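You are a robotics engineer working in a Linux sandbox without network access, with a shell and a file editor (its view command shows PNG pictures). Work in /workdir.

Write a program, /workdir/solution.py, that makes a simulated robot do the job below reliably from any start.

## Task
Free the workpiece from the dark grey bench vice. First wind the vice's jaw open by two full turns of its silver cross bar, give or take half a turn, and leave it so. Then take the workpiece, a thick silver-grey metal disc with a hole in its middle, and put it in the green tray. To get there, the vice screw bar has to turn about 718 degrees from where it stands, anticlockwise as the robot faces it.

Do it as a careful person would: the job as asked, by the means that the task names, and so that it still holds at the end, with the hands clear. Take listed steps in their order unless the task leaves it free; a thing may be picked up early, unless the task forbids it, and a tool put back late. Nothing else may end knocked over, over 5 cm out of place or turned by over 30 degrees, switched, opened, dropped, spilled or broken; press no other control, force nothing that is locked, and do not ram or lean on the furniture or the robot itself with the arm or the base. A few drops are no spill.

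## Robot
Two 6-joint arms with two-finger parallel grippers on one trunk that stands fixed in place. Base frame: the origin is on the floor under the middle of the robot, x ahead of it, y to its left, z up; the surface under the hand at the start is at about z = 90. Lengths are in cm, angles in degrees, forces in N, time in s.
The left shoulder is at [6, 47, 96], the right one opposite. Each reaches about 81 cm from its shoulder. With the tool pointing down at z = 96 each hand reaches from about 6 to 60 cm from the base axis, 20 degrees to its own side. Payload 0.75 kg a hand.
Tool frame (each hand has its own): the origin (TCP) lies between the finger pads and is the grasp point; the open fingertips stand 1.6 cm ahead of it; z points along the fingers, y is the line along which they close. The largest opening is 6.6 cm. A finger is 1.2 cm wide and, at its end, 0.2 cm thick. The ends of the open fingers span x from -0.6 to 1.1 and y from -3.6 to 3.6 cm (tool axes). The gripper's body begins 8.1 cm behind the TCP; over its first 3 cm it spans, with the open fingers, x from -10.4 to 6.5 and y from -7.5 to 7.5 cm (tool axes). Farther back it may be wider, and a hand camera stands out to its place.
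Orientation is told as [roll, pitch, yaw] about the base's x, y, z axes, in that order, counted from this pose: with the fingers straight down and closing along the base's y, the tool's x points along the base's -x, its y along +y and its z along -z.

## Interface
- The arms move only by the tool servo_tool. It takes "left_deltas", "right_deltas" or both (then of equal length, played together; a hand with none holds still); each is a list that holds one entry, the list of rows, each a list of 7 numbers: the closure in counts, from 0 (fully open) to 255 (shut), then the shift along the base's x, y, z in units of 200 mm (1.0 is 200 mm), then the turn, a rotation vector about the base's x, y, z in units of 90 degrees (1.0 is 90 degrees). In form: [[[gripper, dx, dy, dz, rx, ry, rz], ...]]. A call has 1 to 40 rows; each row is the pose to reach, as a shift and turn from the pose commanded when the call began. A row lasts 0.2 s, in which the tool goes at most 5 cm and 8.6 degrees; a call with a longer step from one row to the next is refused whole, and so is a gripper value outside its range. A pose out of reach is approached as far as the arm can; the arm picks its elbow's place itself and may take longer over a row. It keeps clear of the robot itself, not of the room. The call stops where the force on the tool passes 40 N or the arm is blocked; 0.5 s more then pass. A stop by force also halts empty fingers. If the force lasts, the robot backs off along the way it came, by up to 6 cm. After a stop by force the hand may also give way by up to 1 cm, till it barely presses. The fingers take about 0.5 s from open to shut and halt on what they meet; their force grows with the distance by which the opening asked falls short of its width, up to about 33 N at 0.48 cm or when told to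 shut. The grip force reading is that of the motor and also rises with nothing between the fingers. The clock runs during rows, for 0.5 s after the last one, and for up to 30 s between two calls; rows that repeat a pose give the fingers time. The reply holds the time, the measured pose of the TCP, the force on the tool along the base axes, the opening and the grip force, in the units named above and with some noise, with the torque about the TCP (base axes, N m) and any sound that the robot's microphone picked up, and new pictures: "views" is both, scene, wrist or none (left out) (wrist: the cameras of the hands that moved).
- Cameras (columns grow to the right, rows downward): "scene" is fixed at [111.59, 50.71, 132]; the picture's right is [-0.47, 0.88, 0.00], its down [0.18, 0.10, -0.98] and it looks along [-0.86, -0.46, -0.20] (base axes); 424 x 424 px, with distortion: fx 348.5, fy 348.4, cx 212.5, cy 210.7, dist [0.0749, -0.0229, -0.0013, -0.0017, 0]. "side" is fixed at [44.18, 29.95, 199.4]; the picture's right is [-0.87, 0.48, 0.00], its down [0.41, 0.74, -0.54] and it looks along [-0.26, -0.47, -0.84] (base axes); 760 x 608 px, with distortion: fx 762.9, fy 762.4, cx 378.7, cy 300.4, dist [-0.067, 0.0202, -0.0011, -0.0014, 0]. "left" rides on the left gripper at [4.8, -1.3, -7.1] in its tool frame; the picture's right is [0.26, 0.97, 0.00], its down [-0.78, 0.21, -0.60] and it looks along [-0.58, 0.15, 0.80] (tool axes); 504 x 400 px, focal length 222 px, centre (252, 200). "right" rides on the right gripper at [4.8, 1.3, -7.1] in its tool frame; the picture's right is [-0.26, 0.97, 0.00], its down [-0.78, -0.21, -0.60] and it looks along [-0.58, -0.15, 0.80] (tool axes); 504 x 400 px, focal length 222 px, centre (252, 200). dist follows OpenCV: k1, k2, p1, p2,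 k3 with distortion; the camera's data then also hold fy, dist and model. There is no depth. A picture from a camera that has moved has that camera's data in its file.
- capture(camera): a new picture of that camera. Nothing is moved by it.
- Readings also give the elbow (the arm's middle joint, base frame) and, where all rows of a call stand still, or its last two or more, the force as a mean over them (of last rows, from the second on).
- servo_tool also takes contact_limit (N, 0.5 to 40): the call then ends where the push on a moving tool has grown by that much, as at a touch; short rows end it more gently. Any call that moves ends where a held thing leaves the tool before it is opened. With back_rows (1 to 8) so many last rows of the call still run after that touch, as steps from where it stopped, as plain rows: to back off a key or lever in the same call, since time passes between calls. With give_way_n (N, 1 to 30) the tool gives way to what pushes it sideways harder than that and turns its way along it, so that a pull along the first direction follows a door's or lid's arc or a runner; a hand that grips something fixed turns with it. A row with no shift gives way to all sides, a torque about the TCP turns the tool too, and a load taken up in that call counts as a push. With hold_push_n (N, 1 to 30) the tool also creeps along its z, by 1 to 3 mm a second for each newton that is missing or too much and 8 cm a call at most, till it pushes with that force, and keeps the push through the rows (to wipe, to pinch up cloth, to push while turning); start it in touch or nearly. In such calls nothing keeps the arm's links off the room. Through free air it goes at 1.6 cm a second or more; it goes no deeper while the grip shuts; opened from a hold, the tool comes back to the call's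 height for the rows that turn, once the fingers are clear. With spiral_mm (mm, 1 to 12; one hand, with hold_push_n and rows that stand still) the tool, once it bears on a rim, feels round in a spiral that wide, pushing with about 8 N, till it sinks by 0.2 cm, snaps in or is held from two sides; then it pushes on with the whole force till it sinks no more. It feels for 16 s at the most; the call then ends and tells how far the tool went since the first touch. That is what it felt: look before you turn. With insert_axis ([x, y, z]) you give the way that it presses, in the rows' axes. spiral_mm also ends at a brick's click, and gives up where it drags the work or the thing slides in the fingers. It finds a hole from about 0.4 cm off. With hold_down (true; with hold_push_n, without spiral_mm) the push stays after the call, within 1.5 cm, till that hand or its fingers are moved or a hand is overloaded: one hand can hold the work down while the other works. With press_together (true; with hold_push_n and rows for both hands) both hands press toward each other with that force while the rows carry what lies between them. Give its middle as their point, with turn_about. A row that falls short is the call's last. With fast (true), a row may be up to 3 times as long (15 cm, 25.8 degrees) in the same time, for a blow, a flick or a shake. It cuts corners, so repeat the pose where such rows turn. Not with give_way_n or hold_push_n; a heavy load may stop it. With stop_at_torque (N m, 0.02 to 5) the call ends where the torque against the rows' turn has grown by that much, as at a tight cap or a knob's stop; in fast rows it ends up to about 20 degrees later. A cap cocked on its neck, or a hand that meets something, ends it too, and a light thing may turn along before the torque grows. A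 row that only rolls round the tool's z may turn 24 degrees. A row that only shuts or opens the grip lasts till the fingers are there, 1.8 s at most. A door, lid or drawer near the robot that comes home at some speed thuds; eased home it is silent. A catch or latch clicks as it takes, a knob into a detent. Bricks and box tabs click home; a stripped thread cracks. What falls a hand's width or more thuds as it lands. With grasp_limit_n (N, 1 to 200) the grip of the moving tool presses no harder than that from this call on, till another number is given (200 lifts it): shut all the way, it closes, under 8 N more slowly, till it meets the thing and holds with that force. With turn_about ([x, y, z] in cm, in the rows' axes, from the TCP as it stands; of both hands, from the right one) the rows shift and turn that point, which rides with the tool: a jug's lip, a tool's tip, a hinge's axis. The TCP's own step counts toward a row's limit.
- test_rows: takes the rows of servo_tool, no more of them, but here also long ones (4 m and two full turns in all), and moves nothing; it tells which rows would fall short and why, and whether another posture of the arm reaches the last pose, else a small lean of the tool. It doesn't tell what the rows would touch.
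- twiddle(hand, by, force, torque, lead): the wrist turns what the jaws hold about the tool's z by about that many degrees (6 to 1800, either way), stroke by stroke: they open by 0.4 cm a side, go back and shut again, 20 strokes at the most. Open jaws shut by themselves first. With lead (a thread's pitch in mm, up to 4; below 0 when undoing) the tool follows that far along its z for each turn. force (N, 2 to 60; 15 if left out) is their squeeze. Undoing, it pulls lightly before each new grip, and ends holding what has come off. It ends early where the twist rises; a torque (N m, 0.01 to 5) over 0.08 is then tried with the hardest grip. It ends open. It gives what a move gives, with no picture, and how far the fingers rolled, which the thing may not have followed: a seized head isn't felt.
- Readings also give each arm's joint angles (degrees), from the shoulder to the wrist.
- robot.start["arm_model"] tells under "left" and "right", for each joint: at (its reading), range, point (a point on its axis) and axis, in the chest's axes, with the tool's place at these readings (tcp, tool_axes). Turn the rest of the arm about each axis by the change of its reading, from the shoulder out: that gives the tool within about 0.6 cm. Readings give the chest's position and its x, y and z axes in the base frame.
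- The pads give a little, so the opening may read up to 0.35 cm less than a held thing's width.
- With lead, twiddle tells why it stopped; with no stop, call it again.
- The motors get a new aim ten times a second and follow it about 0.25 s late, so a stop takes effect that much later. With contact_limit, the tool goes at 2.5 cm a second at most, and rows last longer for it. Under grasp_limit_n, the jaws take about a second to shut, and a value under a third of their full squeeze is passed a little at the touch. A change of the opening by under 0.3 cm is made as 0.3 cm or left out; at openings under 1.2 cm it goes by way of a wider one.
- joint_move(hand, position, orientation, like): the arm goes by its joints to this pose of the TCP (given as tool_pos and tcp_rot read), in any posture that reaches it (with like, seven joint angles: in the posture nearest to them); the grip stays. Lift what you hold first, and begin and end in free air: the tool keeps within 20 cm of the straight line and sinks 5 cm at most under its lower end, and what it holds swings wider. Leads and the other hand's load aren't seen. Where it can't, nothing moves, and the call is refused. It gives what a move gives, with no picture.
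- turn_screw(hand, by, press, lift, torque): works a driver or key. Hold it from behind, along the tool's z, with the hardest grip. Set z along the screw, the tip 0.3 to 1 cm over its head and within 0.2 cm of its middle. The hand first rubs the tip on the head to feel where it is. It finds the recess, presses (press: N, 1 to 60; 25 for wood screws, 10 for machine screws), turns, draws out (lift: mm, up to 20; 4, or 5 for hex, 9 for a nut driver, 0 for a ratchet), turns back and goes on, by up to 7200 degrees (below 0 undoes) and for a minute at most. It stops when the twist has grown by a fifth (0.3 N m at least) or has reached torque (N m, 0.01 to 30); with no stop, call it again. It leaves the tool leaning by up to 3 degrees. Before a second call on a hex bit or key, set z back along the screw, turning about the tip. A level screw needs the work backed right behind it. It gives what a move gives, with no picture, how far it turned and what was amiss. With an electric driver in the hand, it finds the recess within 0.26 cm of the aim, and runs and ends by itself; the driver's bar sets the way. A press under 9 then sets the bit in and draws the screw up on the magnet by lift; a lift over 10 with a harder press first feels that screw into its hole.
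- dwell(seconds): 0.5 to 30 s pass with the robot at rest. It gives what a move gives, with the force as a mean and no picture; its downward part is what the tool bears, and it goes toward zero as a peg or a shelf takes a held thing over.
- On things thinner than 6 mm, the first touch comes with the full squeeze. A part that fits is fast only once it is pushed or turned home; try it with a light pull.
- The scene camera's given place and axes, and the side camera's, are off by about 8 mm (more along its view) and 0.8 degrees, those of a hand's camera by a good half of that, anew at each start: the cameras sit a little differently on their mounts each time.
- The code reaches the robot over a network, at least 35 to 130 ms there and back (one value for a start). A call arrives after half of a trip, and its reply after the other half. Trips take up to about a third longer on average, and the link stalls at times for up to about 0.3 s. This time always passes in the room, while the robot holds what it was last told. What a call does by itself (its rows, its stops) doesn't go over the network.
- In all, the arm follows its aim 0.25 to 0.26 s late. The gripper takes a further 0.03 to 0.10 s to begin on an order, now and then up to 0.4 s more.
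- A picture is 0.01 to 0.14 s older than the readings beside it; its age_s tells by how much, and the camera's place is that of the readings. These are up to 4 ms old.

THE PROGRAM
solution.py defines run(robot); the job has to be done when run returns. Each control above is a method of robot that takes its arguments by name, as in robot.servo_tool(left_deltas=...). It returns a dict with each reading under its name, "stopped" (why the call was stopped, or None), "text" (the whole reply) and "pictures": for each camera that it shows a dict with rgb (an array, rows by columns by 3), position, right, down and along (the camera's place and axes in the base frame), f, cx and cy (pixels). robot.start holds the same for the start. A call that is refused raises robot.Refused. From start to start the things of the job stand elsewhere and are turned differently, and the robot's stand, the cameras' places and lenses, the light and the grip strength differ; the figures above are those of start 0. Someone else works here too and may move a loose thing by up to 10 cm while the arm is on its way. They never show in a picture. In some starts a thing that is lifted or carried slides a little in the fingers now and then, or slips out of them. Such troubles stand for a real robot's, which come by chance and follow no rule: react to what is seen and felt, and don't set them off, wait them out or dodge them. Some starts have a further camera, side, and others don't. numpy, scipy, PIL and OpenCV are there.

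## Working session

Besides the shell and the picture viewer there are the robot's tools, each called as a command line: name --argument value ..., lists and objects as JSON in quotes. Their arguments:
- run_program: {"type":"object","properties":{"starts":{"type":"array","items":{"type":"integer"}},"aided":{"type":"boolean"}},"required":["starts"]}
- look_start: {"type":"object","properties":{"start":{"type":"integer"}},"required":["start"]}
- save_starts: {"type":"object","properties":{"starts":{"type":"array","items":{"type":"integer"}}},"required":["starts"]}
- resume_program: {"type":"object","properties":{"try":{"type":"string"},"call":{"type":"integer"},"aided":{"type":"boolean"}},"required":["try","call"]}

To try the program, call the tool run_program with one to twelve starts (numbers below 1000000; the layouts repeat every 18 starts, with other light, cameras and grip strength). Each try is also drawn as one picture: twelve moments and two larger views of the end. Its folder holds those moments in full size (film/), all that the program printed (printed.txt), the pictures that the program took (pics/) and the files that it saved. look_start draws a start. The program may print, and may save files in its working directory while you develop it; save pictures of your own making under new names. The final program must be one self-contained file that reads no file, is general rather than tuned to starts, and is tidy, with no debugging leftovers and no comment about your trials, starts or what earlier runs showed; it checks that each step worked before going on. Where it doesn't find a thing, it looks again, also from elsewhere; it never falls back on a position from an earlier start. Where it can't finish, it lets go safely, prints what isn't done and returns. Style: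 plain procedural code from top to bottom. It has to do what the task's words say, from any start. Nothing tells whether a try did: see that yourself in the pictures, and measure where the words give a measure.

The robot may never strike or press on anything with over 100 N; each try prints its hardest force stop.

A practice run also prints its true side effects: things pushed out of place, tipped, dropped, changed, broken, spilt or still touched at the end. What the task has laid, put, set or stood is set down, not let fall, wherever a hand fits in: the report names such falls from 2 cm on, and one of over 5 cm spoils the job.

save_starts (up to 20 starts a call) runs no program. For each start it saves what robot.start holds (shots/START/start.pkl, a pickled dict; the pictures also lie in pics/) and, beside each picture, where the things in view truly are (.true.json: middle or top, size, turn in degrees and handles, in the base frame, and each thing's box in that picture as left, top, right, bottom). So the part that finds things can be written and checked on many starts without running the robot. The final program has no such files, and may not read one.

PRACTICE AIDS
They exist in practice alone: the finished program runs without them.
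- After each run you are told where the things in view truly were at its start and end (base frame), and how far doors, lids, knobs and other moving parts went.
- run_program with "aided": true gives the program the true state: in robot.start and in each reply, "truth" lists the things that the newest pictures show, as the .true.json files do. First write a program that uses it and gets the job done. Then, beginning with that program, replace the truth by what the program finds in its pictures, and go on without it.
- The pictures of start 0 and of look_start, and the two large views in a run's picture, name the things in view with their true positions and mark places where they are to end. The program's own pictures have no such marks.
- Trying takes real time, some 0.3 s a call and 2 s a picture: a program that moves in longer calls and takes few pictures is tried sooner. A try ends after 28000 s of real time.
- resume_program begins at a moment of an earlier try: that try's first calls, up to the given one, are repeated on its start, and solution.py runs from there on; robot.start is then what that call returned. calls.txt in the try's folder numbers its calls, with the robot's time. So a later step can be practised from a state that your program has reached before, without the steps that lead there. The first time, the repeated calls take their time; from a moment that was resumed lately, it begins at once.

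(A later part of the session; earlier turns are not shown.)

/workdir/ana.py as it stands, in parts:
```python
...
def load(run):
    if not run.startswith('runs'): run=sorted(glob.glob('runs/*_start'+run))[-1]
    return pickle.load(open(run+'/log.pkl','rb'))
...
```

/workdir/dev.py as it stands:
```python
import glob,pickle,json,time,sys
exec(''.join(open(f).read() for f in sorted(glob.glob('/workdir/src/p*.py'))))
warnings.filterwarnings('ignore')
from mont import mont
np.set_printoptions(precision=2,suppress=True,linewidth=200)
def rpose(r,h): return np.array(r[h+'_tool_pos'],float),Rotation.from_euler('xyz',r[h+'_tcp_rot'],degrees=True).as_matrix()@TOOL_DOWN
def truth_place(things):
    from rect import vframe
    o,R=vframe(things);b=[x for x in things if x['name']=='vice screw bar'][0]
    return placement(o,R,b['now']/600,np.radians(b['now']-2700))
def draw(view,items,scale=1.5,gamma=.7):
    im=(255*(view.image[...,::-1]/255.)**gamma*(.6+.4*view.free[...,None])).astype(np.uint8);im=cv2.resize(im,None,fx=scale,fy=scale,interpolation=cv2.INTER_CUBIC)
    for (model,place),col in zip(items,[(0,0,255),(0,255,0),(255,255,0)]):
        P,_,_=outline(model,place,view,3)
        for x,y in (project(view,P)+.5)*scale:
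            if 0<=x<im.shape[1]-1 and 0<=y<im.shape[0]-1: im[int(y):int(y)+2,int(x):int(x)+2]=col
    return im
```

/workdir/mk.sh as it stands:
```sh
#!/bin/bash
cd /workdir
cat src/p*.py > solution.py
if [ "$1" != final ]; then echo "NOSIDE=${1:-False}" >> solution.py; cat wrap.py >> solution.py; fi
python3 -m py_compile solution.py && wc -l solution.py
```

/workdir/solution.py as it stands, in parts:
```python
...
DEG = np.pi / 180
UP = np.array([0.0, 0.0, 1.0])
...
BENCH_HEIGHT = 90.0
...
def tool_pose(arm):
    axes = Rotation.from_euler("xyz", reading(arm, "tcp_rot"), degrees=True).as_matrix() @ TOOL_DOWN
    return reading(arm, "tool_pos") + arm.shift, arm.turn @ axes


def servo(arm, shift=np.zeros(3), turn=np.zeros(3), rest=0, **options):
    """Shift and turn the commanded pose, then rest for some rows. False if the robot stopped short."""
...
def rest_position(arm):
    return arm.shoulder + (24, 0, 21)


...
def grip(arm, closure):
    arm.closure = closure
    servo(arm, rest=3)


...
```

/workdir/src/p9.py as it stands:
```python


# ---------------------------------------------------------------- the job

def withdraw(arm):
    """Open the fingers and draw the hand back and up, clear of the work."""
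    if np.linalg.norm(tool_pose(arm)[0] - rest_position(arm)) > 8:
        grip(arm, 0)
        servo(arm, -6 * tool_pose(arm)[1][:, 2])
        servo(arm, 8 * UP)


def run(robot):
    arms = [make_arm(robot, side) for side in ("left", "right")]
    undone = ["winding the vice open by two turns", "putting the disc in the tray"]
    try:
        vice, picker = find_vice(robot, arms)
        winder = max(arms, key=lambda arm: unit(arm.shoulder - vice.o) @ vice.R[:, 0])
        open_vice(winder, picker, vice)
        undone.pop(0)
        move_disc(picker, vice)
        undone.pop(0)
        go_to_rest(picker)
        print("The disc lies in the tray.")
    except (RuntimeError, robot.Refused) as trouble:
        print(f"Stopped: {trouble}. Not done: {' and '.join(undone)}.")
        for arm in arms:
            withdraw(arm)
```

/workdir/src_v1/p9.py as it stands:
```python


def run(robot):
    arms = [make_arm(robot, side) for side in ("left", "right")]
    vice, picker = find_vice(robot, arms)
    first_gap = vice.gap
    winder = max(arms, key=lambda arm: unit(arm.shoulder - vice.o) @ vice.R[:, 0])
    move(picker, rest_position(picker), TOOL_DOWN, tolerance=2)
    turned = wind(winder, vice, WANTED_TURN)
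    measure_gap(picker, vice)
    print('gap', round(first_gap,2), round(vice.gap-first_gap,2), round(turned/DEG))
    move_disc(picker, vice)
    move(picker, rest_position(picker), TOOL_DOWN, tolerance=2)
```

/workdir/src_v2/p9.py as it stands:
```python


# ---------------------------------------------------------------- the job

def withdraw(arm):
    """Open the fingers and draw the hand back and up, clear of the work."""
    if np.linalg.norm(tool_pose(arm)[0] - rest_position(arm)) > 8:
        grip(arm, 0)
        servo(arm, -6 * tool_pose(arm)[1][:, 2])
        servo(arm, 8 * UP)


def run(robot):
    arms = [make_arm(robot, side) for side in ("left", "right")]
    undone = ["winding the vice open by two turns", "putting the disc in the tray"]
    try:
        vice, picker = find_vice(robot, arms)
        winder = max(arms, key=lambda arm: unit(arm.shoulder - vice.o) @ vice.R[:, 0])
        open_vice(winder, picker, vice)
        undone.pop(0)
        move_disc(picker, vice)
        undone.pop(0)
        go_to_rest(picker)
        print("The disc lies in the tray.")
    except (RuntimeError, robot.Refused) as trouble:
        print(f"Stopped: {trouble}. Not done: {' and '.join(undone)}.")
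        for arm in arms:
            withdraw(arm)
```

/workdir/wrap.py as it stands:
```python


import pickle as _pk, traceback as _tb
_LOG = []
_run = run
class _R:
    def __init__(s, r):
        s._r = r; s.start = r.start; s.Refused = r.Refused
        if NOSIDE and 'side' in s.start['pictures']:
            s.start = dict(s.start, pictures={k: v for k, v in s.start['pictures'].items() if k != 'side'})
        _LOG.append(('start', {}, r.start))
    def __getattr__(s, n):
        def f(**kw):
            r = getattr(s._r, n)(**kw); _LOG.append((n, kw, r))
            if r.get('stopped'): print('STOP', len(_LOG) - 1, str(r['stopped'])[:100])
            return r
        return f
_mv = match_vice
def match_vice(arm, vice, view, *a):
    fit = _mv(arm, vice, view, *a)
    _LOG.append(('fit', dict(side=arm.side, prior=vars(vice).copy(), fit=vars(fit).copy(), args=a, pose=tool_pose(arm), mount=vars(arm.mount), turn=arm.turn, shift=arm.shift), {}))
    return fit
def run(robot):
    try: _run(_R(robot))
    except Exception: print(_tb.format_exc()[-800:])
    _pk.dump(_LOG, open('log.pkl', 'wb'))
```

```bash
cd /workdir && python3 ana.py 303 c 222 325 | grep -v -e capture -e fit| cut -c1-150; python3 - <<'E'
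import sys;sys.argv=['x']
from ana import *
L=load('303');AX=np.array([[-.7071,.7071,0],[-.7071,-.7071,0],[0,0,1]]);last=None
for i,(n,kw,r) in enumerate(L):
    for t in r.get('truth',[]):
        if t['name']=='seal carrier':
            c=(AX@(np.array(t['centre'])-[36.1,-18.5,0])).round(1),round(t['tilt'])
            if str(c)!=last: print(i,c);last=str(c)
E
```

```text
222 r 0 cmd [-0.05 -0.05  0.28] [-0.  0. -0.] got [ 0.01 -0.04  0.15] z 100.91 F [ 2. 16. -7.] T [-0.4  0.2 -0.1] w 6.6 
223 r 0 cmd [-0.06 -0.    0.13] [-0.  0. -0.] got [-0.08 -0.08  0.12] z 101.03 F [ 1. 17. -7.] T [-0.4 -0.  -0.1] w 6.6 
226 r 0 cmd [-0.    0.01 -0.9 ] [-0. -0.  0.] got [-0.04 -0.26 -0.38] z 100.65 F [-0. -7.  6.] T [0.4 0.  0.1] w 6.6 
227 r 0 cmd [ 0.03  0.27 -0.52] [ 1. -0.  0.] got [ 0.03  0.24 -0.53] z 100.12 F [-1. -4.  7.] T [ 0.4 -0.1  0.1] w 6.6 
228 r 255 cmd [0. 0. 0.] [0. 0. 0.] got [-0.01 -0.36 -0.07] z 100.05 F [ 1. -7.  2.] T [-0.4  0.2 -0. ] w 4.79 
229 r 0 cmd [0. 0. 0.] [0. 0. 0.] got [-0.01  0.28 -0.04] z 100.01 F [-0. -2.  3.] T [-0.4 -0.  -0.1] w 6.6 
230 r 0 cmd [ 0.   -0.01  0.5 ] [0. 0. 0.] got [ 0.01  0.22 -0.01] z 100.0 F [ 1.  6. -4.] T [-0.4 -0.  -0. ] w 6.6 
231 r 0 cmd [-0.   -0.23  0.51] [-0.  0.  0.] got [-0.01 -0.11  0.61] z 100.61 F [ 2. 17. -7.] T [-0.4 -0.  -0.1] w 6.6 
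232 r 0 cmd [ 0.   -0.12 -0.1 ] [-0. -0.  0.] got [ 0.   -0.13  0.02] z 100.63 F [0. 7. 1.] T [0.4 0.  0.1] w 6.6 
233 r 255 cmd [0. 0. 0.] [0. 0. 0.] got [ 0.   -0.01  0.  ] z 100.63 F [0. 3. 0.] T [0.3 0.  0. ] w 4.52 
234 r 255 cmd [-0.15  0.01  1.42] [ 0. -0. -0.] got [0.01 0.01 0.86] z 101.49 F [ 2. 13. -9.] T [-0.3  0.1 -0. ] w 4.52 
235 r 255 cmd [-0.31  0.02  1.98] [-0. -0. -0.] got [-0.37 -0.03  1.75] z 103.24 F [ 2. 10. -9.] T [-0.3  0.1 -0. ] w 4.52 
236 r 255 cmd [-0.09  0.06  1.65] [-1.  0.  0.] got [-0.08 -0.13  1.57] z 104.81 F [  2.   7. -11.] T [-0.4  0.2 -0. ] w 4.52 
237 r 255 cmd [-0.17  0.21  1.5 ] [-0.  0. -0.] got [-0.06  0.13  1.31] z 106.12 F [  1.   6. -10.] T [-0.4 -0.  -0. ] w 4.52 
238 r 255 cmd [-4.91 -0.78  0.04] [  4.   2. -60.] got [-5.08 -0.83  0.11] z 106.23 F [ 1.  3. -3.] T [-0.1 -0.1 -0. ] w 0.0 stopped in row 9 (right h
239 r 36 cmd [0. 0. 0.] [0. 0. 0.] got [-0.03 -0.04  0.  ] z 106.23 F [ 1.  5. -3.] T [-0.3 -0.  -0. ] w 5.71 
240 r 0 cmd [0. 0. 0.] [0. 0. 0.] got [ 0.04 -0.01  0.02] z 106.25 F [ 1.  4. -3.] T [-0.4  0.2 -0.1] w 6.6 
241 r 0 cmd [-13.25   2.62   4.31] [-5. -4. 60.] got [-13.05   2.75   4.47] z 110.72 F [ 15.  21. -16.] T [-0.3  0.2 -0.1] w 6.6 
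246 r 0 cmd [ 2.85 -2.18 -0.24] [ -3. -18.   1.] got [ 2.67 -2.35 -0.31] z 110.41 F [ 17.  24. -15.] T [-0.3  0.2 -0.2] w 6.6 
249 r 0 cmd [10.06 -1.8  -2.89] [ 2. 19.  1.] got [ 9.99 -2.21 -4.05] z 106.36 F [ -7. -26.   9.] T [ 0.3 -0.1  0.1] w 6.6 
250 r 0 cmd [0.06 0.42 1.16] [-2.  1. -0.] got [0.03 0.41 1.14] z 107.5 F [ -7. -23.   9.] T [ 0.3 -0.1  0.1] w 6.6 
251 r 0 cmd [0.04 0.01 2.52] [-0.  0. -0.] got [-0.    0.27  3.31] z 110.81 F [  4.  17. -12.] T [-0.4  0.1 -0. ] w 6.6 
252 r 0 cmd [ 0.04 -0.26 -0.79] [ 1. -1.  0.] got [ 0.17 -0.04  0.08] z 110.89 F [1. 3. 4.] T [0.2 0.1 0.1] w 6.6 
253 r 0 cmd [-0.13 -0.22 -0.87] [ 1. -0.  0.] got [-0.01 -0.22 -0.84] z 110.05 F [-1. -1.  6.] T [ 0.   0.  -0.1] w 6.6 
256 r 0 cmd [ 0.07  0.22 -0.95] [ 0. -0. -1.] got [ 0.06  0.03 -1.76] z 108.29 F [ -4. -16.  10.] T [ 0.4 -0.2  0.2] w 6.6 
257 r 0 cmd [ 0.08  0.41 -0.14] [-1.  0. -1.] got [ 0.04  0.21 -0.87] z 107.42 F [ -6. -24.  10.] T [ 0.3 -0.2  0. ] w 6.6 
258 r 0 cmd [ 0.12  0.43 -0.23] [-1.  0.  0.] got [ 0.07  0.37 -0.26] z 107.16 F [ -6. -25.  10.] T [ 0.4 -0.2  0. ] w 6.6 
259 r 0 cmd [ 0.12  0.28 -0.92] [-0.  0.  0.] got [ 0.06  0.3  -0.76] z 106.4 F [ -6. -23.   8.] T [ 0.3 -0.2  0.1] w 6.6 
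262 r 0 cmd [ 0.04 -0.04 -0.57] [ 0. -0. -0.] got [ 0.04  0.01 -0.63] z 105.77 F [ -7. -23.   8.] T [ 0.4 -0.2  0.1] w 6.6 
263 r 0 cmd [ 0.05 -0.08 -0.51] [ 0. -0. -0.] got [ 0.    0.01 -0.1 ] z 105.67 F [ -5. -19.   8.] T [ 0.4 -0.   0.1] w 6.6 
264 r 0 cmd [ 0.1  -0.13 -0.97] [ 0. -0. -0.] got [ 0.11  0.06 -0.87] z 104.8 F [ -4. -16.   6.] T [0.4 0.  0. ] w 6.6 
265 r 0 cmd [-0.01 -0.19 -0.1 ] [0. 0. 0.] got [ 0.01 -0.01 -0.04] z 104.76 F [-3. -7.  4.] T [ 0.3 -0.   0. ] w 6.6 
266 r 0 cmd [-0.01 -0.18 -0.06] [0. 0. 0.] got [-0.01 -0.01  0.01] z 104.77 F [ 2.  9. -5.] T [-0.1 -0.1 -0.1] w 6.6 
269 r 255 cmd [0. 0. 0.] [0. 0. 0.] got [ 0.02 -0.02  0.03] z 104.8 F [ 0.  4. -0.] T [ 0.1 -0.1  0.1] w 4.49 
270 r 255 cmd [ 0.   -0.01  1.45] [ 0.  0. -0.] got [-0.04  0.03  1.54] z 106.34 F [  4.  19. -10.] T [-0.4  0.  -0. ] w 4.49 
271 r 255 cmd [-5.16  1.12 -0.03] [ 1. -0. -0.] got [-5.13  1.07  0.05] z 106.39 F [ 4. 10. -7.] T [-0.4  0.1 -0.1] w 0.0 stopped in row 3 (right hand
272 r 36 cmd [0. 0. 0.] [0. 0. 0.] got [ 0.01 -0.01  0.01] z 106.4 F [ 1.  3. -2.] T [-0.1 -0.   0. ] w 5.71 
273 r 0 cmd [0. 0. 0.] [0. 0. 0.] got [0.   0.   0.01] z 106.41 F [ 1.  5. -2.] T [-0.1  0.   0. ] w 6.6 
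274 r 0 cmd [-8.29  1.36  4.08] [-0. -0.  0.] got [-8.16  1.22  4.17] z 110.58 F [ 14.  22. -15.] T [-0.2  0.2 -0.2] w 6.6 
279 r 0 cmd [ 3.01 -1.24 -0.02] [ -3. -19.   1.] got [ 2.92 -1.11  0.36] z 110.94 F [-2. -6.  8.] T [ 0.   0.1 -0. ] w 6.6 
282 r 0 cmd [ 3.29 -0.81 -3.93] [3. 4. 1.] got [ 3.02 -1.21 -5.55] z 105.39 F [-14. -25.   8.] T [ 0.3 -0.2  0.2] w 6.6 
283 r 0 cmd [0.27 0.4  1.62] [-2.  2.  0.] got [0.27 0.48 1.66] z 107.05 F [-10. -18.   5.] T [ 0.1 -0.1  0.1] w 6.6 
286 r 0 cmd [ 0.66 -0.03 -0.65] [-0. -1. -1.] got [ 0.65  0.06 -0.7 ] z 106.35 F [-13. -24.   9.] T [ 0.4 -0.   0.2] w 6.6 
287 r 0 cmd [ 0.67 -0.12 -0.6 ] [-0. -0.  0.] got [ 0.68 -0.16 -0.46] z 105.89 F [-12. -23.   8.] T [ 0.3 -0.1  0.2] w 6.6 
288 r 0 cmd [ 0.64  0.01 -0.79] [-0. -0. -0.] got [ 0.58  0.04 -0.66] z 105.23 F [-12. -23.   8.] T [ 0.3 -0.2  0.1] w 6.6 
289 r 0 cmd [ 0.72 -0.06 -0.78] [0. 0. 0.] got [ 0.8  -0.02 -0.81] z 104.42 F [-12. -23.   7.] T [ 0.3 -0.2  0.2] w 6.6 
292 r 0 cmd [ 0.43  0.01 -0.36] [ 1.  1. -0.] got [ 0.35 -0.01 -0.27] z 104.15 F [-11. -22.   7.] T [ 0.3 -0.3  0.2] w 6.6 
293 r 0 cmd [ 0.5   0.03 -0.45] [-0. -0. -0.] got [ 0.54  0.04 -0.37] z 103.78 F [-10. -22.   5.] T [ 0.3 -0.3  0.2] w 6.6 
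294 r 0 cmd [ 0.39 -0.01 -0.44] [-0. -0. -0.] got [ 0.34  0.08 -0.53] z 103.25 F [-10. -22.   6.] T [ 0.3 -0.1  0.1] w 6.6 
295 r 0 cmd [ 0.05 -0.09  0.09] [-0. -0.  0.] got [ 0.12 -0.08  0.07] z 103.32 F [-3. -5. -2.] T [-0.1  0.2 -0. ] w 6.6 
298 r 255 cmd [0. 0. 0.] [0. 0. 0.] got [ 0.01 -0.01  0.04] z 103.36 F [ -7. -16.   3.] T [ 0.4 -0.1  0.2] w 4.49 
299 r 255 cmd [ 0.   -0.    1.49] [ 0.  0. -0.] got [0.07 0.11 1.16] z 104.52 F [  0.   4. -10.] T [-0.3  0.2 -0.2] w 4.49 
300 r 255 cmd [-0.06 -0.12  1.82] [-0.  0.  0.] got [-0.04 -0.11  2.22] z 106.74 F [ 3.  9. -9.] T [-0.3  0.1 -0.2] w 4.49 
301 r 255 cmd [-4.01  1.05 -0.09] [-38.  34.  85.] got [-3.85  0.76 -0.18] z 106.56 F [ -7. -18.   7.] T [ 0.4 -0.   0. ] w 4.49 
302 r 255 cmd [-4.18  1.35  0.01] [-2.  2. -1.] got [-4.21  1.46 -0.09] z 106.47 F [ -7. -15.   5.] T [ 0.2 -0.2  0. ] w 4.49 
303 r 255 cmd [-3.99  0.94  0.01] [ 0.  0. -0.] got [-3.59  1.54  1.06] z 107.53 F [ 10.  12. -10.] T [-0.3  0.2 -0.1] w 4.49 
304 r 255 cmd [-0.4  -0.61 -1.05] [ 1. -1. -0.] got [-0.47 -0.57 -0.98] z 106.55 F [ 9. 15. -8.] T [-0.1 -0.   0. ] w 4.49 
307 r 255 cmd [-0.04 -0.4  -2.36] [-2. -2. -0.] got [-0.02 -0.63 -1.59] z 104.96 F [-1. -2.  7.] T [ 0.4 -0.1  0.1] w 4.49 
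308 r 255 cmd [-0.06 -0.17 -3.14] [ 0. -1.  0.] got [-0.17 -0.23 -3.25] z 101.71 F [-1. -2.  7.] T [ 0.3 -0.2  0.1] w 4.49 
309 r 255 cmd [ 0.07 -0.35 -2.25] [ 0. -0.  0.] got [-0.05 -0.16 -2.24] z 99.47 F [-3. -1.  6.] T [ 0.3 -0.2  0.1] w 4.49 
311 r 255 cmd [ 0.06 -0.01 -2.51] [-0.  0. -0.] got [ 0.01 -0.07 -2.48] z 96.99 F [-2. -2.  8.] T [ 0.4 -0.2  0.1] w 4.49 
312 r 255 cmd [ 0.1   0.06 -2.53] [-0.  0.  0.] got [ 0.08  0.05 -2.73] z 94.26 F [-2. -2.  6.] T [ 0.3 -0.2  0.1] w 4.49 
314 r 255 cmd [-0.06 -0.38 -0.35] [0. 0. 0.] got [ 0.07 -0.13 -0.63] z 93.63 F [2. 6. 3.] T [ 0.4 -0.2  0.2] w 4.49 
315 r 255 cmd [-0.1  -0.32 -0.35] [0. 0. 0.] got [ 0.05 -0.13 -0.62] z 93.01 F [ 8. 13. -1.] T [ 0.4 -0.2  0.1] w 4.49 
316 r 255 cmd [-0.13 -0.26 -0.35] [0. 0. 0.] got [-0.15 -0.33 -0.23] z 92.78 F [ 8. 14.  0.] T [ 0.3 -0.2  0.1] w 4.49 
317 r 255 cmd [-0.05 -0.09 -0.35] [0. 0. 0.] got [-0.09 -0.21 -0.07] z 92.71 F [ 7. 14.  4.] T [ 0.2 -0.2  0.1] w 4.49 
318 r 255 cmd [-0.    0.02 -0.35] [0. 0. 0.] got [-0.09 -0.12 -0.07] z 92.64 F [4. 7. 6.] T [ 0.3 -0.1  0.2] w 4.49 
319 r 255 cmd [ 0.05  0.08 -0.35] [0. 0. 0.] got [-0.06 -0.16 -0.02] z 92.62 F [ 1.  3. 10.] T [ 0.3 -0.1  0.1] w 4.49 
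320 r 255 cmd [0.   0.   1.52] [0. 0. 0.] got [0.19 0.26 0.14] z 92.76 F [ 7. 11. -5.] T [-0.3  0.1 -0.1] w 4.49 
321 r 36 cmd [0. 0. 0.] [0. 0. 0.] got [-0.04 -0.01  0.13] z 92.89 F [ 7. 12. -4.] T [-0.2  0.3 -0.1] w 5.68 
322 r 36 cmd [0.   0.   1.49] [0. 0. 0.] got [ 0.02 -0.05  0.71] z 93.6 F [ 4.  4. -7.] T [-0.3  0.1 -0.1] w 5.68 
323 r 36 cmd [-0.02  0.05  2.26] [-1.  1. -0.] got [-0.11 -0.06  1.65] z 95.25 F [ 1.  1. -9.] T [-0.3  0.2 -0.1] w 5.68 
324 r 36 cmd [0.09 0.11 2.1 ] [-1.  0. -0.] got [0.01 0.08 2.31] z 97.56 F [-3. -1. -7.] T [-0.2  0.  -0. ] w 5.68 
0 (array([ 0. ,  0. , 99.3]), 0)
33 (array([ 0.1, -0.1, 99.2]), 0)
36 (array([ 0.2, -0.1, 99.2]), 0)
67 (array([ 0.4, -0.1, 99.2]), 0)
70 (array([ 0.4,  0. , 99.2]), 0)
73 (array([ 0.5, -0.1, 99.2]), 0)
104 (array([ 0.6, -0.1, 99.2]), 0)
107 (array([ 0.7,  0. , 99.2]), 0)
110 (array([ 0.8, -0.1, 99.2]), 0)
141 (array([ 0.9, -0.1, 99.2]), 0)
144 (array([ 1.1, -0.1, 99.2]), 0)
178 (array([ 1.2, -0.1, 99.2]), 0)
228 (array([ 1.1, -0.6, 99.2]), 0)
233 (array([ 1.1, -0.3, 99.2]), 0)
234 (array([  1.1,  -0.3, 100.1]), 0)
235 (array([  0.8,  -0.3, 101.8]), 1)
236 (array([  0.7,  -0.4, 103.4]), 0)
237 (array([  0.6,  -0.4, 104.7]), 1)
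238 (array([ -4.2,  -1.7, 103. ]), 5)
269 (array([ -4.2,  -1.6, 103. ]), 5)
270 (array([ -4.2,  -1.6, 104.6]), 5)
271 (array([ -7.1,  -0.9, 101.3]), 46)
298 (array([ -7.1,  -1. , 101.3]), 46)
299 (array([ -7. ,  -0.9, 102.4]), 46)
300 (array([ -7.1,  -1.1, 104.7]), 45)
301 (array([-11.7,  -0.8, 105. ]), 5)
302 (array([-16. ,   0.7, 105. ]), 3)
303 (array([-19.6,   2.3, 106. ]), 3)
304 (array([-20. ,   1.8, 105. ]), 4)
305 (array([-20.1,   1.7, 105. ]), 4)
307 (array([-20. ,   1.1, 103.4]), 1)
308 (array([-20.1,   0.8, 100.1]), 2)
309 (array([-20.2,   0.6,  97.8]), 4)
311 (array([-20.1,   0.6,  95.3]), 4)
312 (array([-19.9,   0.7,  92.6]), 3)
314 (array([-19.9,   0.5,  92. ]), 3)
315 (array([-19.8,   0.4,  91.4]), 4)
316 (array([-19.9,   0.1,  91.1]), 4)
317 (array([-20.1,  -0.1,  91.1]), 2)
318 (array([-20.1,  -0.3,  91. ]), 1)
319 (array([-20.2,  -0.4,  91. ]), 1)
320 (array([-20. ,  -0.2,  91.1]), 2)
321 (array([-19.9,  -0.1,  91. ]), 0)
```

```bash
cd /workdir && ./mk.sh True && cat >> solution.py <<'E'

# injected faults: give up with the disc in the hand, or with the fork on the bar
_ft, _n = find_tray, [0, 0]
_mode = [None]
def find_tray(view, vice):
    _n[0] += 1
    return _ft(view, vice) if _n[0] == 1 else None
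_wb = watch_bar
def watch_bar(arm, vice, expected=None, doubt=1.0):
    if expected is not None and vice.o[1] > -15 and vice.bar > 200 * DEG: raise RuntimeError('injected')
    return _wb(arm, vice, expected, doubt)
E
```

```text
1067 solution.py
```

run_program --starts '[301,304]' --aided true

```text
start 301: the program ran to its end; ended at 78 s after 52 calls; force stops 0; side effects: none; picture: runs/017_start301/film.png
truly, at the start (base frame, cm): vice screw bar middle [19.1, -0.7, 95.8], turned to 2701.7 degrees (shut 0.0, open 4680.0); seal carrier middle [25.5, -7.9, 99.3], turned -135.0 degrees; green weighing tray middle [38.9, -21.9, 90.8], turned -135.0 degrees; vice jaw middle [24.6, -6.3, 97.3], slid to 4.5 (shut 0.0, open 8.0); ink pad middle [47.7, -37.1, 90.8], turned -135.0 degrees; job card middle [61.5, -30.4, 90.0], turned -131.0 degrees
truly, at the end (base frame, cm): vice screw bar middle [18.7, -0.4, 95.8], turned to 2972.4 degrees (shut 0.0, open 4680.0); seal carrier middle [25.2, -7.6, 99.2], turned -135.0 degrees; green weighing tray middle [38.9, -21.9, 90.8], turned -135.0 degrees; vice jaw middle [24.3, -5.9, 97.3], slid to 4.95 (shut 0.0, open 8.0); ink pad middle [47.7, -37.1, 90.8], turned -135.0 degrees; rubber stamp middle [58.0, -48.1, 93.9], turned -125.0 degrees; kitchen scale tare button middle [35.3, -81.2, 97.9], slid to -0.0 (shut 0.0, open 0.2); job card middle [61.5, -30.4, 90.0], turned -131.0 degrees; kitchen scale middle [45.3, -83.4, 96.9], turned -135.0 degrees
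truly, parts that move: vice screw bar turns from 0 (shut) to 4680 (open) degrees: 2701.7 at the start, 2701.7 to 2972.4 on the way, 2972.4 at the end; vice jaw slides from 0 (shut) to 80 (open) mm: 45 at the start, 45 to 49.5 on the way, 49.5 at the end; kitchen scale tare button slides from 0 (shut) to 2 (open) mm: -0 at the start, -0 to -0 on the way, -0 at the end
Stopped: injected. Not done: winding the vice open by two turns and putting the disc in the tray.

start 304: the program ran to its end; ended at 239 s after 187 calls; force stops 1, the hardest at 40 N; side effects: none; picture: runs/017_start304/film.png
truly, at the start (base frame, cm): vice screw bar middle [26.1, -14.8, 95.8], turned to 2701.7 degrees (shut 0.0, open 4680.0); seal carrier middle [32.6, -22.0, 99.3], turned -135.0 degrees; green weighing tray middle [46.0, -36.1, 90.8], turned -135.0 degrees; vice jaw middle [31.7, -20.4, 97.3], slid to 4.5 (shut 0.0, open 8.0); ink pad middle [54.8, -51.2, 90.8], turned -135.0 degrees; job card middle [68.6, -44.5, 90.0], turned -131.0 degrees; rubber stamp middle [65.1, -62.2, 93.9], turned -125.0 degrees
truly, at the end (base frame, cm): vice screw bar middle [25.3, -14.0, 95.8], turned to 3421.1 degrees (shut 0.0, open 4680.0); seal carrier middle [31.9, -21.4, 99.2], turned -134.0 degrees; green weighing tray middle [46.0, -36.1, 90.8], turned -135.0 degrees; ink pad middle [54.8, -51.2, 90.8], turned -135.0 degrees; vice jaw middle [30.9, -19.6, 97.3], slid to 5.7 (shut 0.0, open 8.0); rubber stamp middle [65.1, -62.2, 93.9], turned -125.0 degrees; job card middle [68.6, -44.5, 90.0], turned -131.0 degrees
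truly, parts that move: vice screw bar turns from 0 (shut) to 4680 (open) degrees: 2701.7 at the start, 2701.7 to 3421.1 on the way, 3421.1 at the end; vice jaw slides from 0 (shut) to 80 (open) mm: 45 at the start, 45 to 57 on the way, 57 at the end
The bar has turned by 720 degrees, the jaw by 1.18 cm.
STOP 219 stopped in row 1 (right hand): the held thing left the tool; the commanded pose is now the measured 
Stopped: the tray was not found. Not done: putting the disc in the tray.
STOP 247 stopped in row 4 (right hand): the force on the tool passed its limit at 40 N (the readings are from
```

```bash
cd /workdir && python3 ana.py 304 c 208 325 | grep -v -e capture -e fit| cut -c1-150; cat > t28.py <<'E'
from ana import *
L=load(sys.argv[1]);AX=np.array([[-.7071,.7071,0],[-.7071,-.7071,0],[0,0,1]]);last=None;c0=None
for i,(n,kw,r) in enumerate(L):
    for t in r.get('truth',[]):
        if t['name']=='seal carrier':
            c0=c0 if c0 is not None else np.array(t['centre'])*(1,1,0)
            c=(AX@(np.array(t['centre'])-c0)).round(1),round(t['tilt'])
            if str(c)!=last and i>170: print(i,c)
            last=str(c)
E
python3 t28.py 304; tail -5 runs/017_start304/calls.txt | cut -c1-400; python3 - <<'E'
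from ana import *
L=load('304')
for i in (219,246,247): print(L[i][2]['text'][:1200],'\n')
E
```

```text
208 r 0 cmd [-0.06 -0.03 -1.14] [ 0.  0. -0.] got [-0.03  0.17 -1.07] z 102.34 F [ -1. -12.   5.] T [0.4 0.  0. ] w 6.6 
211 r 0 cmd [-0.04 -0.05 -0.59] [0. 0. 0.] got [-0.06 -0.07 -0.15] z 102.19 F [-3. -7.  6.] T [ 0.4 -0.1  0.1] w 6.6 
212 r 0 cmd [-0.02 -0.02 -1.03] [ 0. -0.  0.] got [ 0.04  0.02 -0.67] z 101.52 F [-0. -2.  6.] T [0.2 0.  0. ] w 6.6 
213 r 0 cmd [-0.09 -0.09 -0.95] [ 1.  0. -0.] got [-0.07 -0.06 -0.95] z 100.57 F [-0. -2.  6.] T [0.3 0.  0.1] w 6.6 
216 r 255 cmd [0. 0. 0.] [0. 0. 0.] got [ 0.01  0.03 -0.1 ] z 100.47 F [0. 3. 4.] T [-0.2 -0.  -0.1] w 4.52 
217 r 255 cmd [-0.15  0.    1.35] [-0. -0.  0.] got [-0.11  0.18  0.65] z 101.12 F [ 1. 11. -8.] T [-0.3  0.1 -0.1] w 4.52 
218 r 255 cmd [-0.18 -0.18  2.05] [-1. -0.  0.] got [-0.15 -0.26  1.58] z 102.7 F [ 2.  6. -7.] T [-0.3 -0.1 -0.1] w 4.62 
219 r 255 cmd [-0.18  0.08  1.82] [-1. -0. -0.] got [-0.13 -0.1   0.87] z 103.57 F [ 1. -5.  4.] T [0.3 0.1 0. ] w 0.0 stopped in row 1 (right hand): 
220 r 0 cmd [0. 0. 0.] [0. 0. 0.] got [-0.04  0.01 -0.03] z 103.54 F [ 0. -4.  2.] T [0.2 0.  0. ] w 6.6 
221 r 0 cmd [0. 0. 0.] [0. 0. 0.] got [ 0.01  0.01 -0.01] z 103.53 F [-1. -3.  2.] T [0.2 0.1 0. ] w 6.6 
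222 r 0 cmd [0.   0.   1.17] [0. 0. 0.] got [-0.    0.11  0.7 ] z 104.23 F [ 1.  8. -9.] T [-0.3  0.1  0. ] w 6.6 
223 r 0 cmd [ 0.   -0.11  1.63] [-0.  0. -0.] got [ 0.   -0.13  1.56] z 105.79 F [-0.  6. -9.] T [-0.4 -0.  -0. ] w 6.6 
224 r 0 cmd [0. 0. 0.] [0. 0. 0.] got [-0.01 -0.05  0.07] z 105.86 F [-1.  5. -9.] T [-0.4 -0.   0. ] w 6.6 
225 r 0 cmd [-18.59  -0.2    4.25] [-1.  0. -0.] got [-18.24  -0.13   4.77] z 110.63 F [ 10.  16. -12.] T [-0.2  0.2 -0.1] w 6.6 
228 r 0 cmd [10.29 -5.94 -0.7 ] [  2. -15.   1.] got [ 9.62 -5.88 -0.68] z 109.95 F [  8.  20. -13.] T [-0.3  0.2 -0.1] w 6.6 
231 r 0 cmd [-0.09 17.79 -0.13] [-0. -1. -1.] got [ 0.12 17.09 -0.09] z 109.86 F [ -6. -13.   6.] T [-0.4  0.1 -0.2] w 6.6 
234 r 0 cmd [-10.09 -13.48  -0.19] [ 1. 18. -0.] got [ -9.96 -12.79  -0.28] z 109.58 F [  8.  18. -12.] T [-0.3  0.1  0. ] w 6.6 
237 r 0 cmd [-8.9   5.74  0.46] [0. 2. 0.] got [-8.81  5.42  0.54] z 110.12 F [ 15.  15. -13.] T [-0.3  0.1 -0.1] w 6.6 
241 r 0 cmd [ 4.77  6.31 -0.08] [-0.  0.  0.] got [ 4.22  5.89 -0.62] z 109.5 F [-12. -13.   8.] T [ 0.3 -0.2 -0. ] w 6.6 
245 r 0 cmd [0. 0. 0.] [0. 0. 0.] got [ 0.07  0.17 -0.07] z 109.43 F [ -9. -10.   5.] T [ 0.2 -0.2 -0.1] w 6.6 
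246 r 0 cmd [-1.03 -0.1   5.91] [0. 0. 0.] got [-0.48  0.28  6.59] z 116.02 F [ 12.  12. -13.] T [-0.1  0.2 -0. ] w 6.6 
247 r 0 cmd [0. 0. 8.] [0. 0. 0.] got [-0.74 -0.88  5.03] z 121.05 F [-14. -13.  19.] T [ 0.2 -0.3  0.1] w 6.6 stopped in row 4 (right hand): the forc
216 (array([ 1.2,  0.1, 99.2]), 0)
217 (array([ 1. ,  0.3, 99.9]), 1)
218 (array([  0.8,   0. , 101.1]), 0)
219 (array([ 0.9,  0.1, 99.2]), 0)
183 229.8 s servo_tool
184 229.9 s capture
185 235.8 s servo_tool
186 236.9 s servo_tool
187 238.5 s servo_tool
t: 207.0
left_tool_pos: [31.92, 46.14, 115.69]
left_tcp_rot: [-3.1, 7.0, 2.1]
left_contact_force: [0.4, 0.4, 2.8]
left_ft_torque: [0.03, 0.03, 0.04]
left_grip_width: 6.6
left_gripper_force: 0.0
left_joint angles: [-0.6, -11.8, 0.0, 84.6, 3.6, 114.1, 2.9]
left_elbow: [5.71, 47.0, 126.6]
right_tool_pos: [32.49, -20.89, 103.57]
right_tcp_rot: [3.1, 7.3, -44.2]
right_contact_force: [3.1, 4.0, 3.8]
right_ft_torque: [-0.28, 0.1, 0.02]
right_grip_width: 0.0
right_gripper_force: 18.3
right_joint angles: [40.5, 0.7, 0.0, 94.2, 7.7, 82.7, 84.1]
right_elbow: [10.8, -42.89, 125.9]
right joints allow a turn about the tool's z of: [90.0, -260.0]
chest position: [0.01, 0.0, 95.98]
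chest axes: [[1.0, 0.0, 0.0], [0.0, 1.0, 0.0], [0.0, 0.0, 1.0]]
stopped in row 1 (right hand): the held thing left the tool; the commanded pose is now the measured one 

t: 236.9
left_tool_pos: [31.91, 46.16, 115.64]
left_tcp_rot: [-3.2, 7.1, 2.2]
left_contact_force: [-0.1, 0.5, -0.5]
left_ft_torque: [-0.01, 0.02, 0.0]
left_grip_width: 6.6
left_gripper_force: 0.1
left_joint angles: [-0.7, -11.8, 0.0, 84.7, 3.7, 114.1, 2.9]
left_elbow: [5.71, 47.0, 126.6]
right_tool_pos: [42.04, -44.59, 116.02]
right_tcp_rot: [2.8, 4.0, -44.9]
right_contact_force: [-16.8, 0.5, -13.3]
right_ft_torque: [-0.11, -0.24, -0.01]
right_grip_width: 6.6
right_gripper_force: 0.0
right_joint angles: [1.1, 4.3, 0.0, 65.3, 5.2, 111.1, 47.9]
right_elbow: [14.2, -46.79, 125.51]
right joints allow a turn about the tool's z of: [120.0, -220.0]
chest position: [0.01, 0.0, 95.98]
chest axes: [[1.0, 0.0, 0.0], [0.0, 1.0, 0.0], [0.0, 0.0, 1.0]] 

t: 238.5
left_tool_pos: [31.91, 46.15, 115.64]
left_tcp_rot: [-3.2, 7.1, 2.2]
left_contact_force: [-0.1, -0.2, 0.5]
left_ft_torque: [0.03, 0.01, 0.02]
left_grip_width: 6.6
left_gripper_force: 0.1
left_joint angles: [-0.7, -11.8, 0.0, 84.7, 3.7, 114.1, 2.9]
left_elbow: [5.71, 47.0, 126.6]
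right_tool_pos: [43.18, -44.49, 121.05]
right_tcp_rot: [4.4, 2.8, -45.2]
right_contact_force: [19.1, -1.2, 19.0]
right_ft_torque: [0.06, 0.3, 0.06]
right_grip_width: 6.6
right_gripper_force: 0.0
right_joint angles: [1.1, 11.7, 0.0, 44.3, 6.1, 122.6, 49.7]
right_elbow: [17.91, -46.78, 124.19]
right hand out of reach, approached as far as the arm can: row 3 (row 3: joint 5 at its end (1 is at the shoulder); short by 0.6 cm and 0.0 degrees)
right joints allow a turn about the tool's z of: [120.0, -220.0]
chest position: [0.01, 0.0, 95.98]
chest axes: [[1.0, 0.0, 0.0], [0.0, 1.0, 0.0], [0.0, 0.0, 1.0]]
stops so far: 1, the hardest at 40 N
stopped in row 4 (right hand): the force on the tool passed its limit at 40 N (the readings are from after the stop); the commanded pose is now the measured one 
```

```bash
cd /workdir && python3 - <<'E'
def sub(f,a,b):
    s=open(f).read();assert s.count(a)==1,(f,a,s.count(a));open(f,'w').write(s.replace(a,b))
sub('src/p9.py','''    if np.linalg.norm(tool_pose(arm)[0] - rest_position(arm)) > 8:
        grip(arm, 0)
        servo(arm, -6 * tool_pose(arm)[1][:, 2])
        servo(arm, 8 * UP)
''','''    grip(arm, 0)
    position, axes = tool_pose(arm)
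    if position[2] < BENCH_HEIGHT + 18:
        servo(arm, -6 * axes[:, 2])
        servo(arm, UP * max(BENCH_HEIGHT + 20 - tool_pose(arm)[0][2], 0))
''')
E
cat > wrap3.py <<'E'

_ft, _fd = find_tray, find_disc
def find_tray(view, vice):
    t = _ft(view, vice)
    print('T%.1f,%.1f:%.2f' % (*(vice.R.T @ (t.o - vice.o))[:2], t.share) if t else 'T-', end=' ')
    return t
def find_disc(view, vice, tray):
    d = _fd(view, vice, tray)
    print('D%.2f' % d.match if d else 'D-', end=' ')
    return d
E
./mk.sh True && cat wrap3.py >> solution.py
```

```text
1068 solution.py
```

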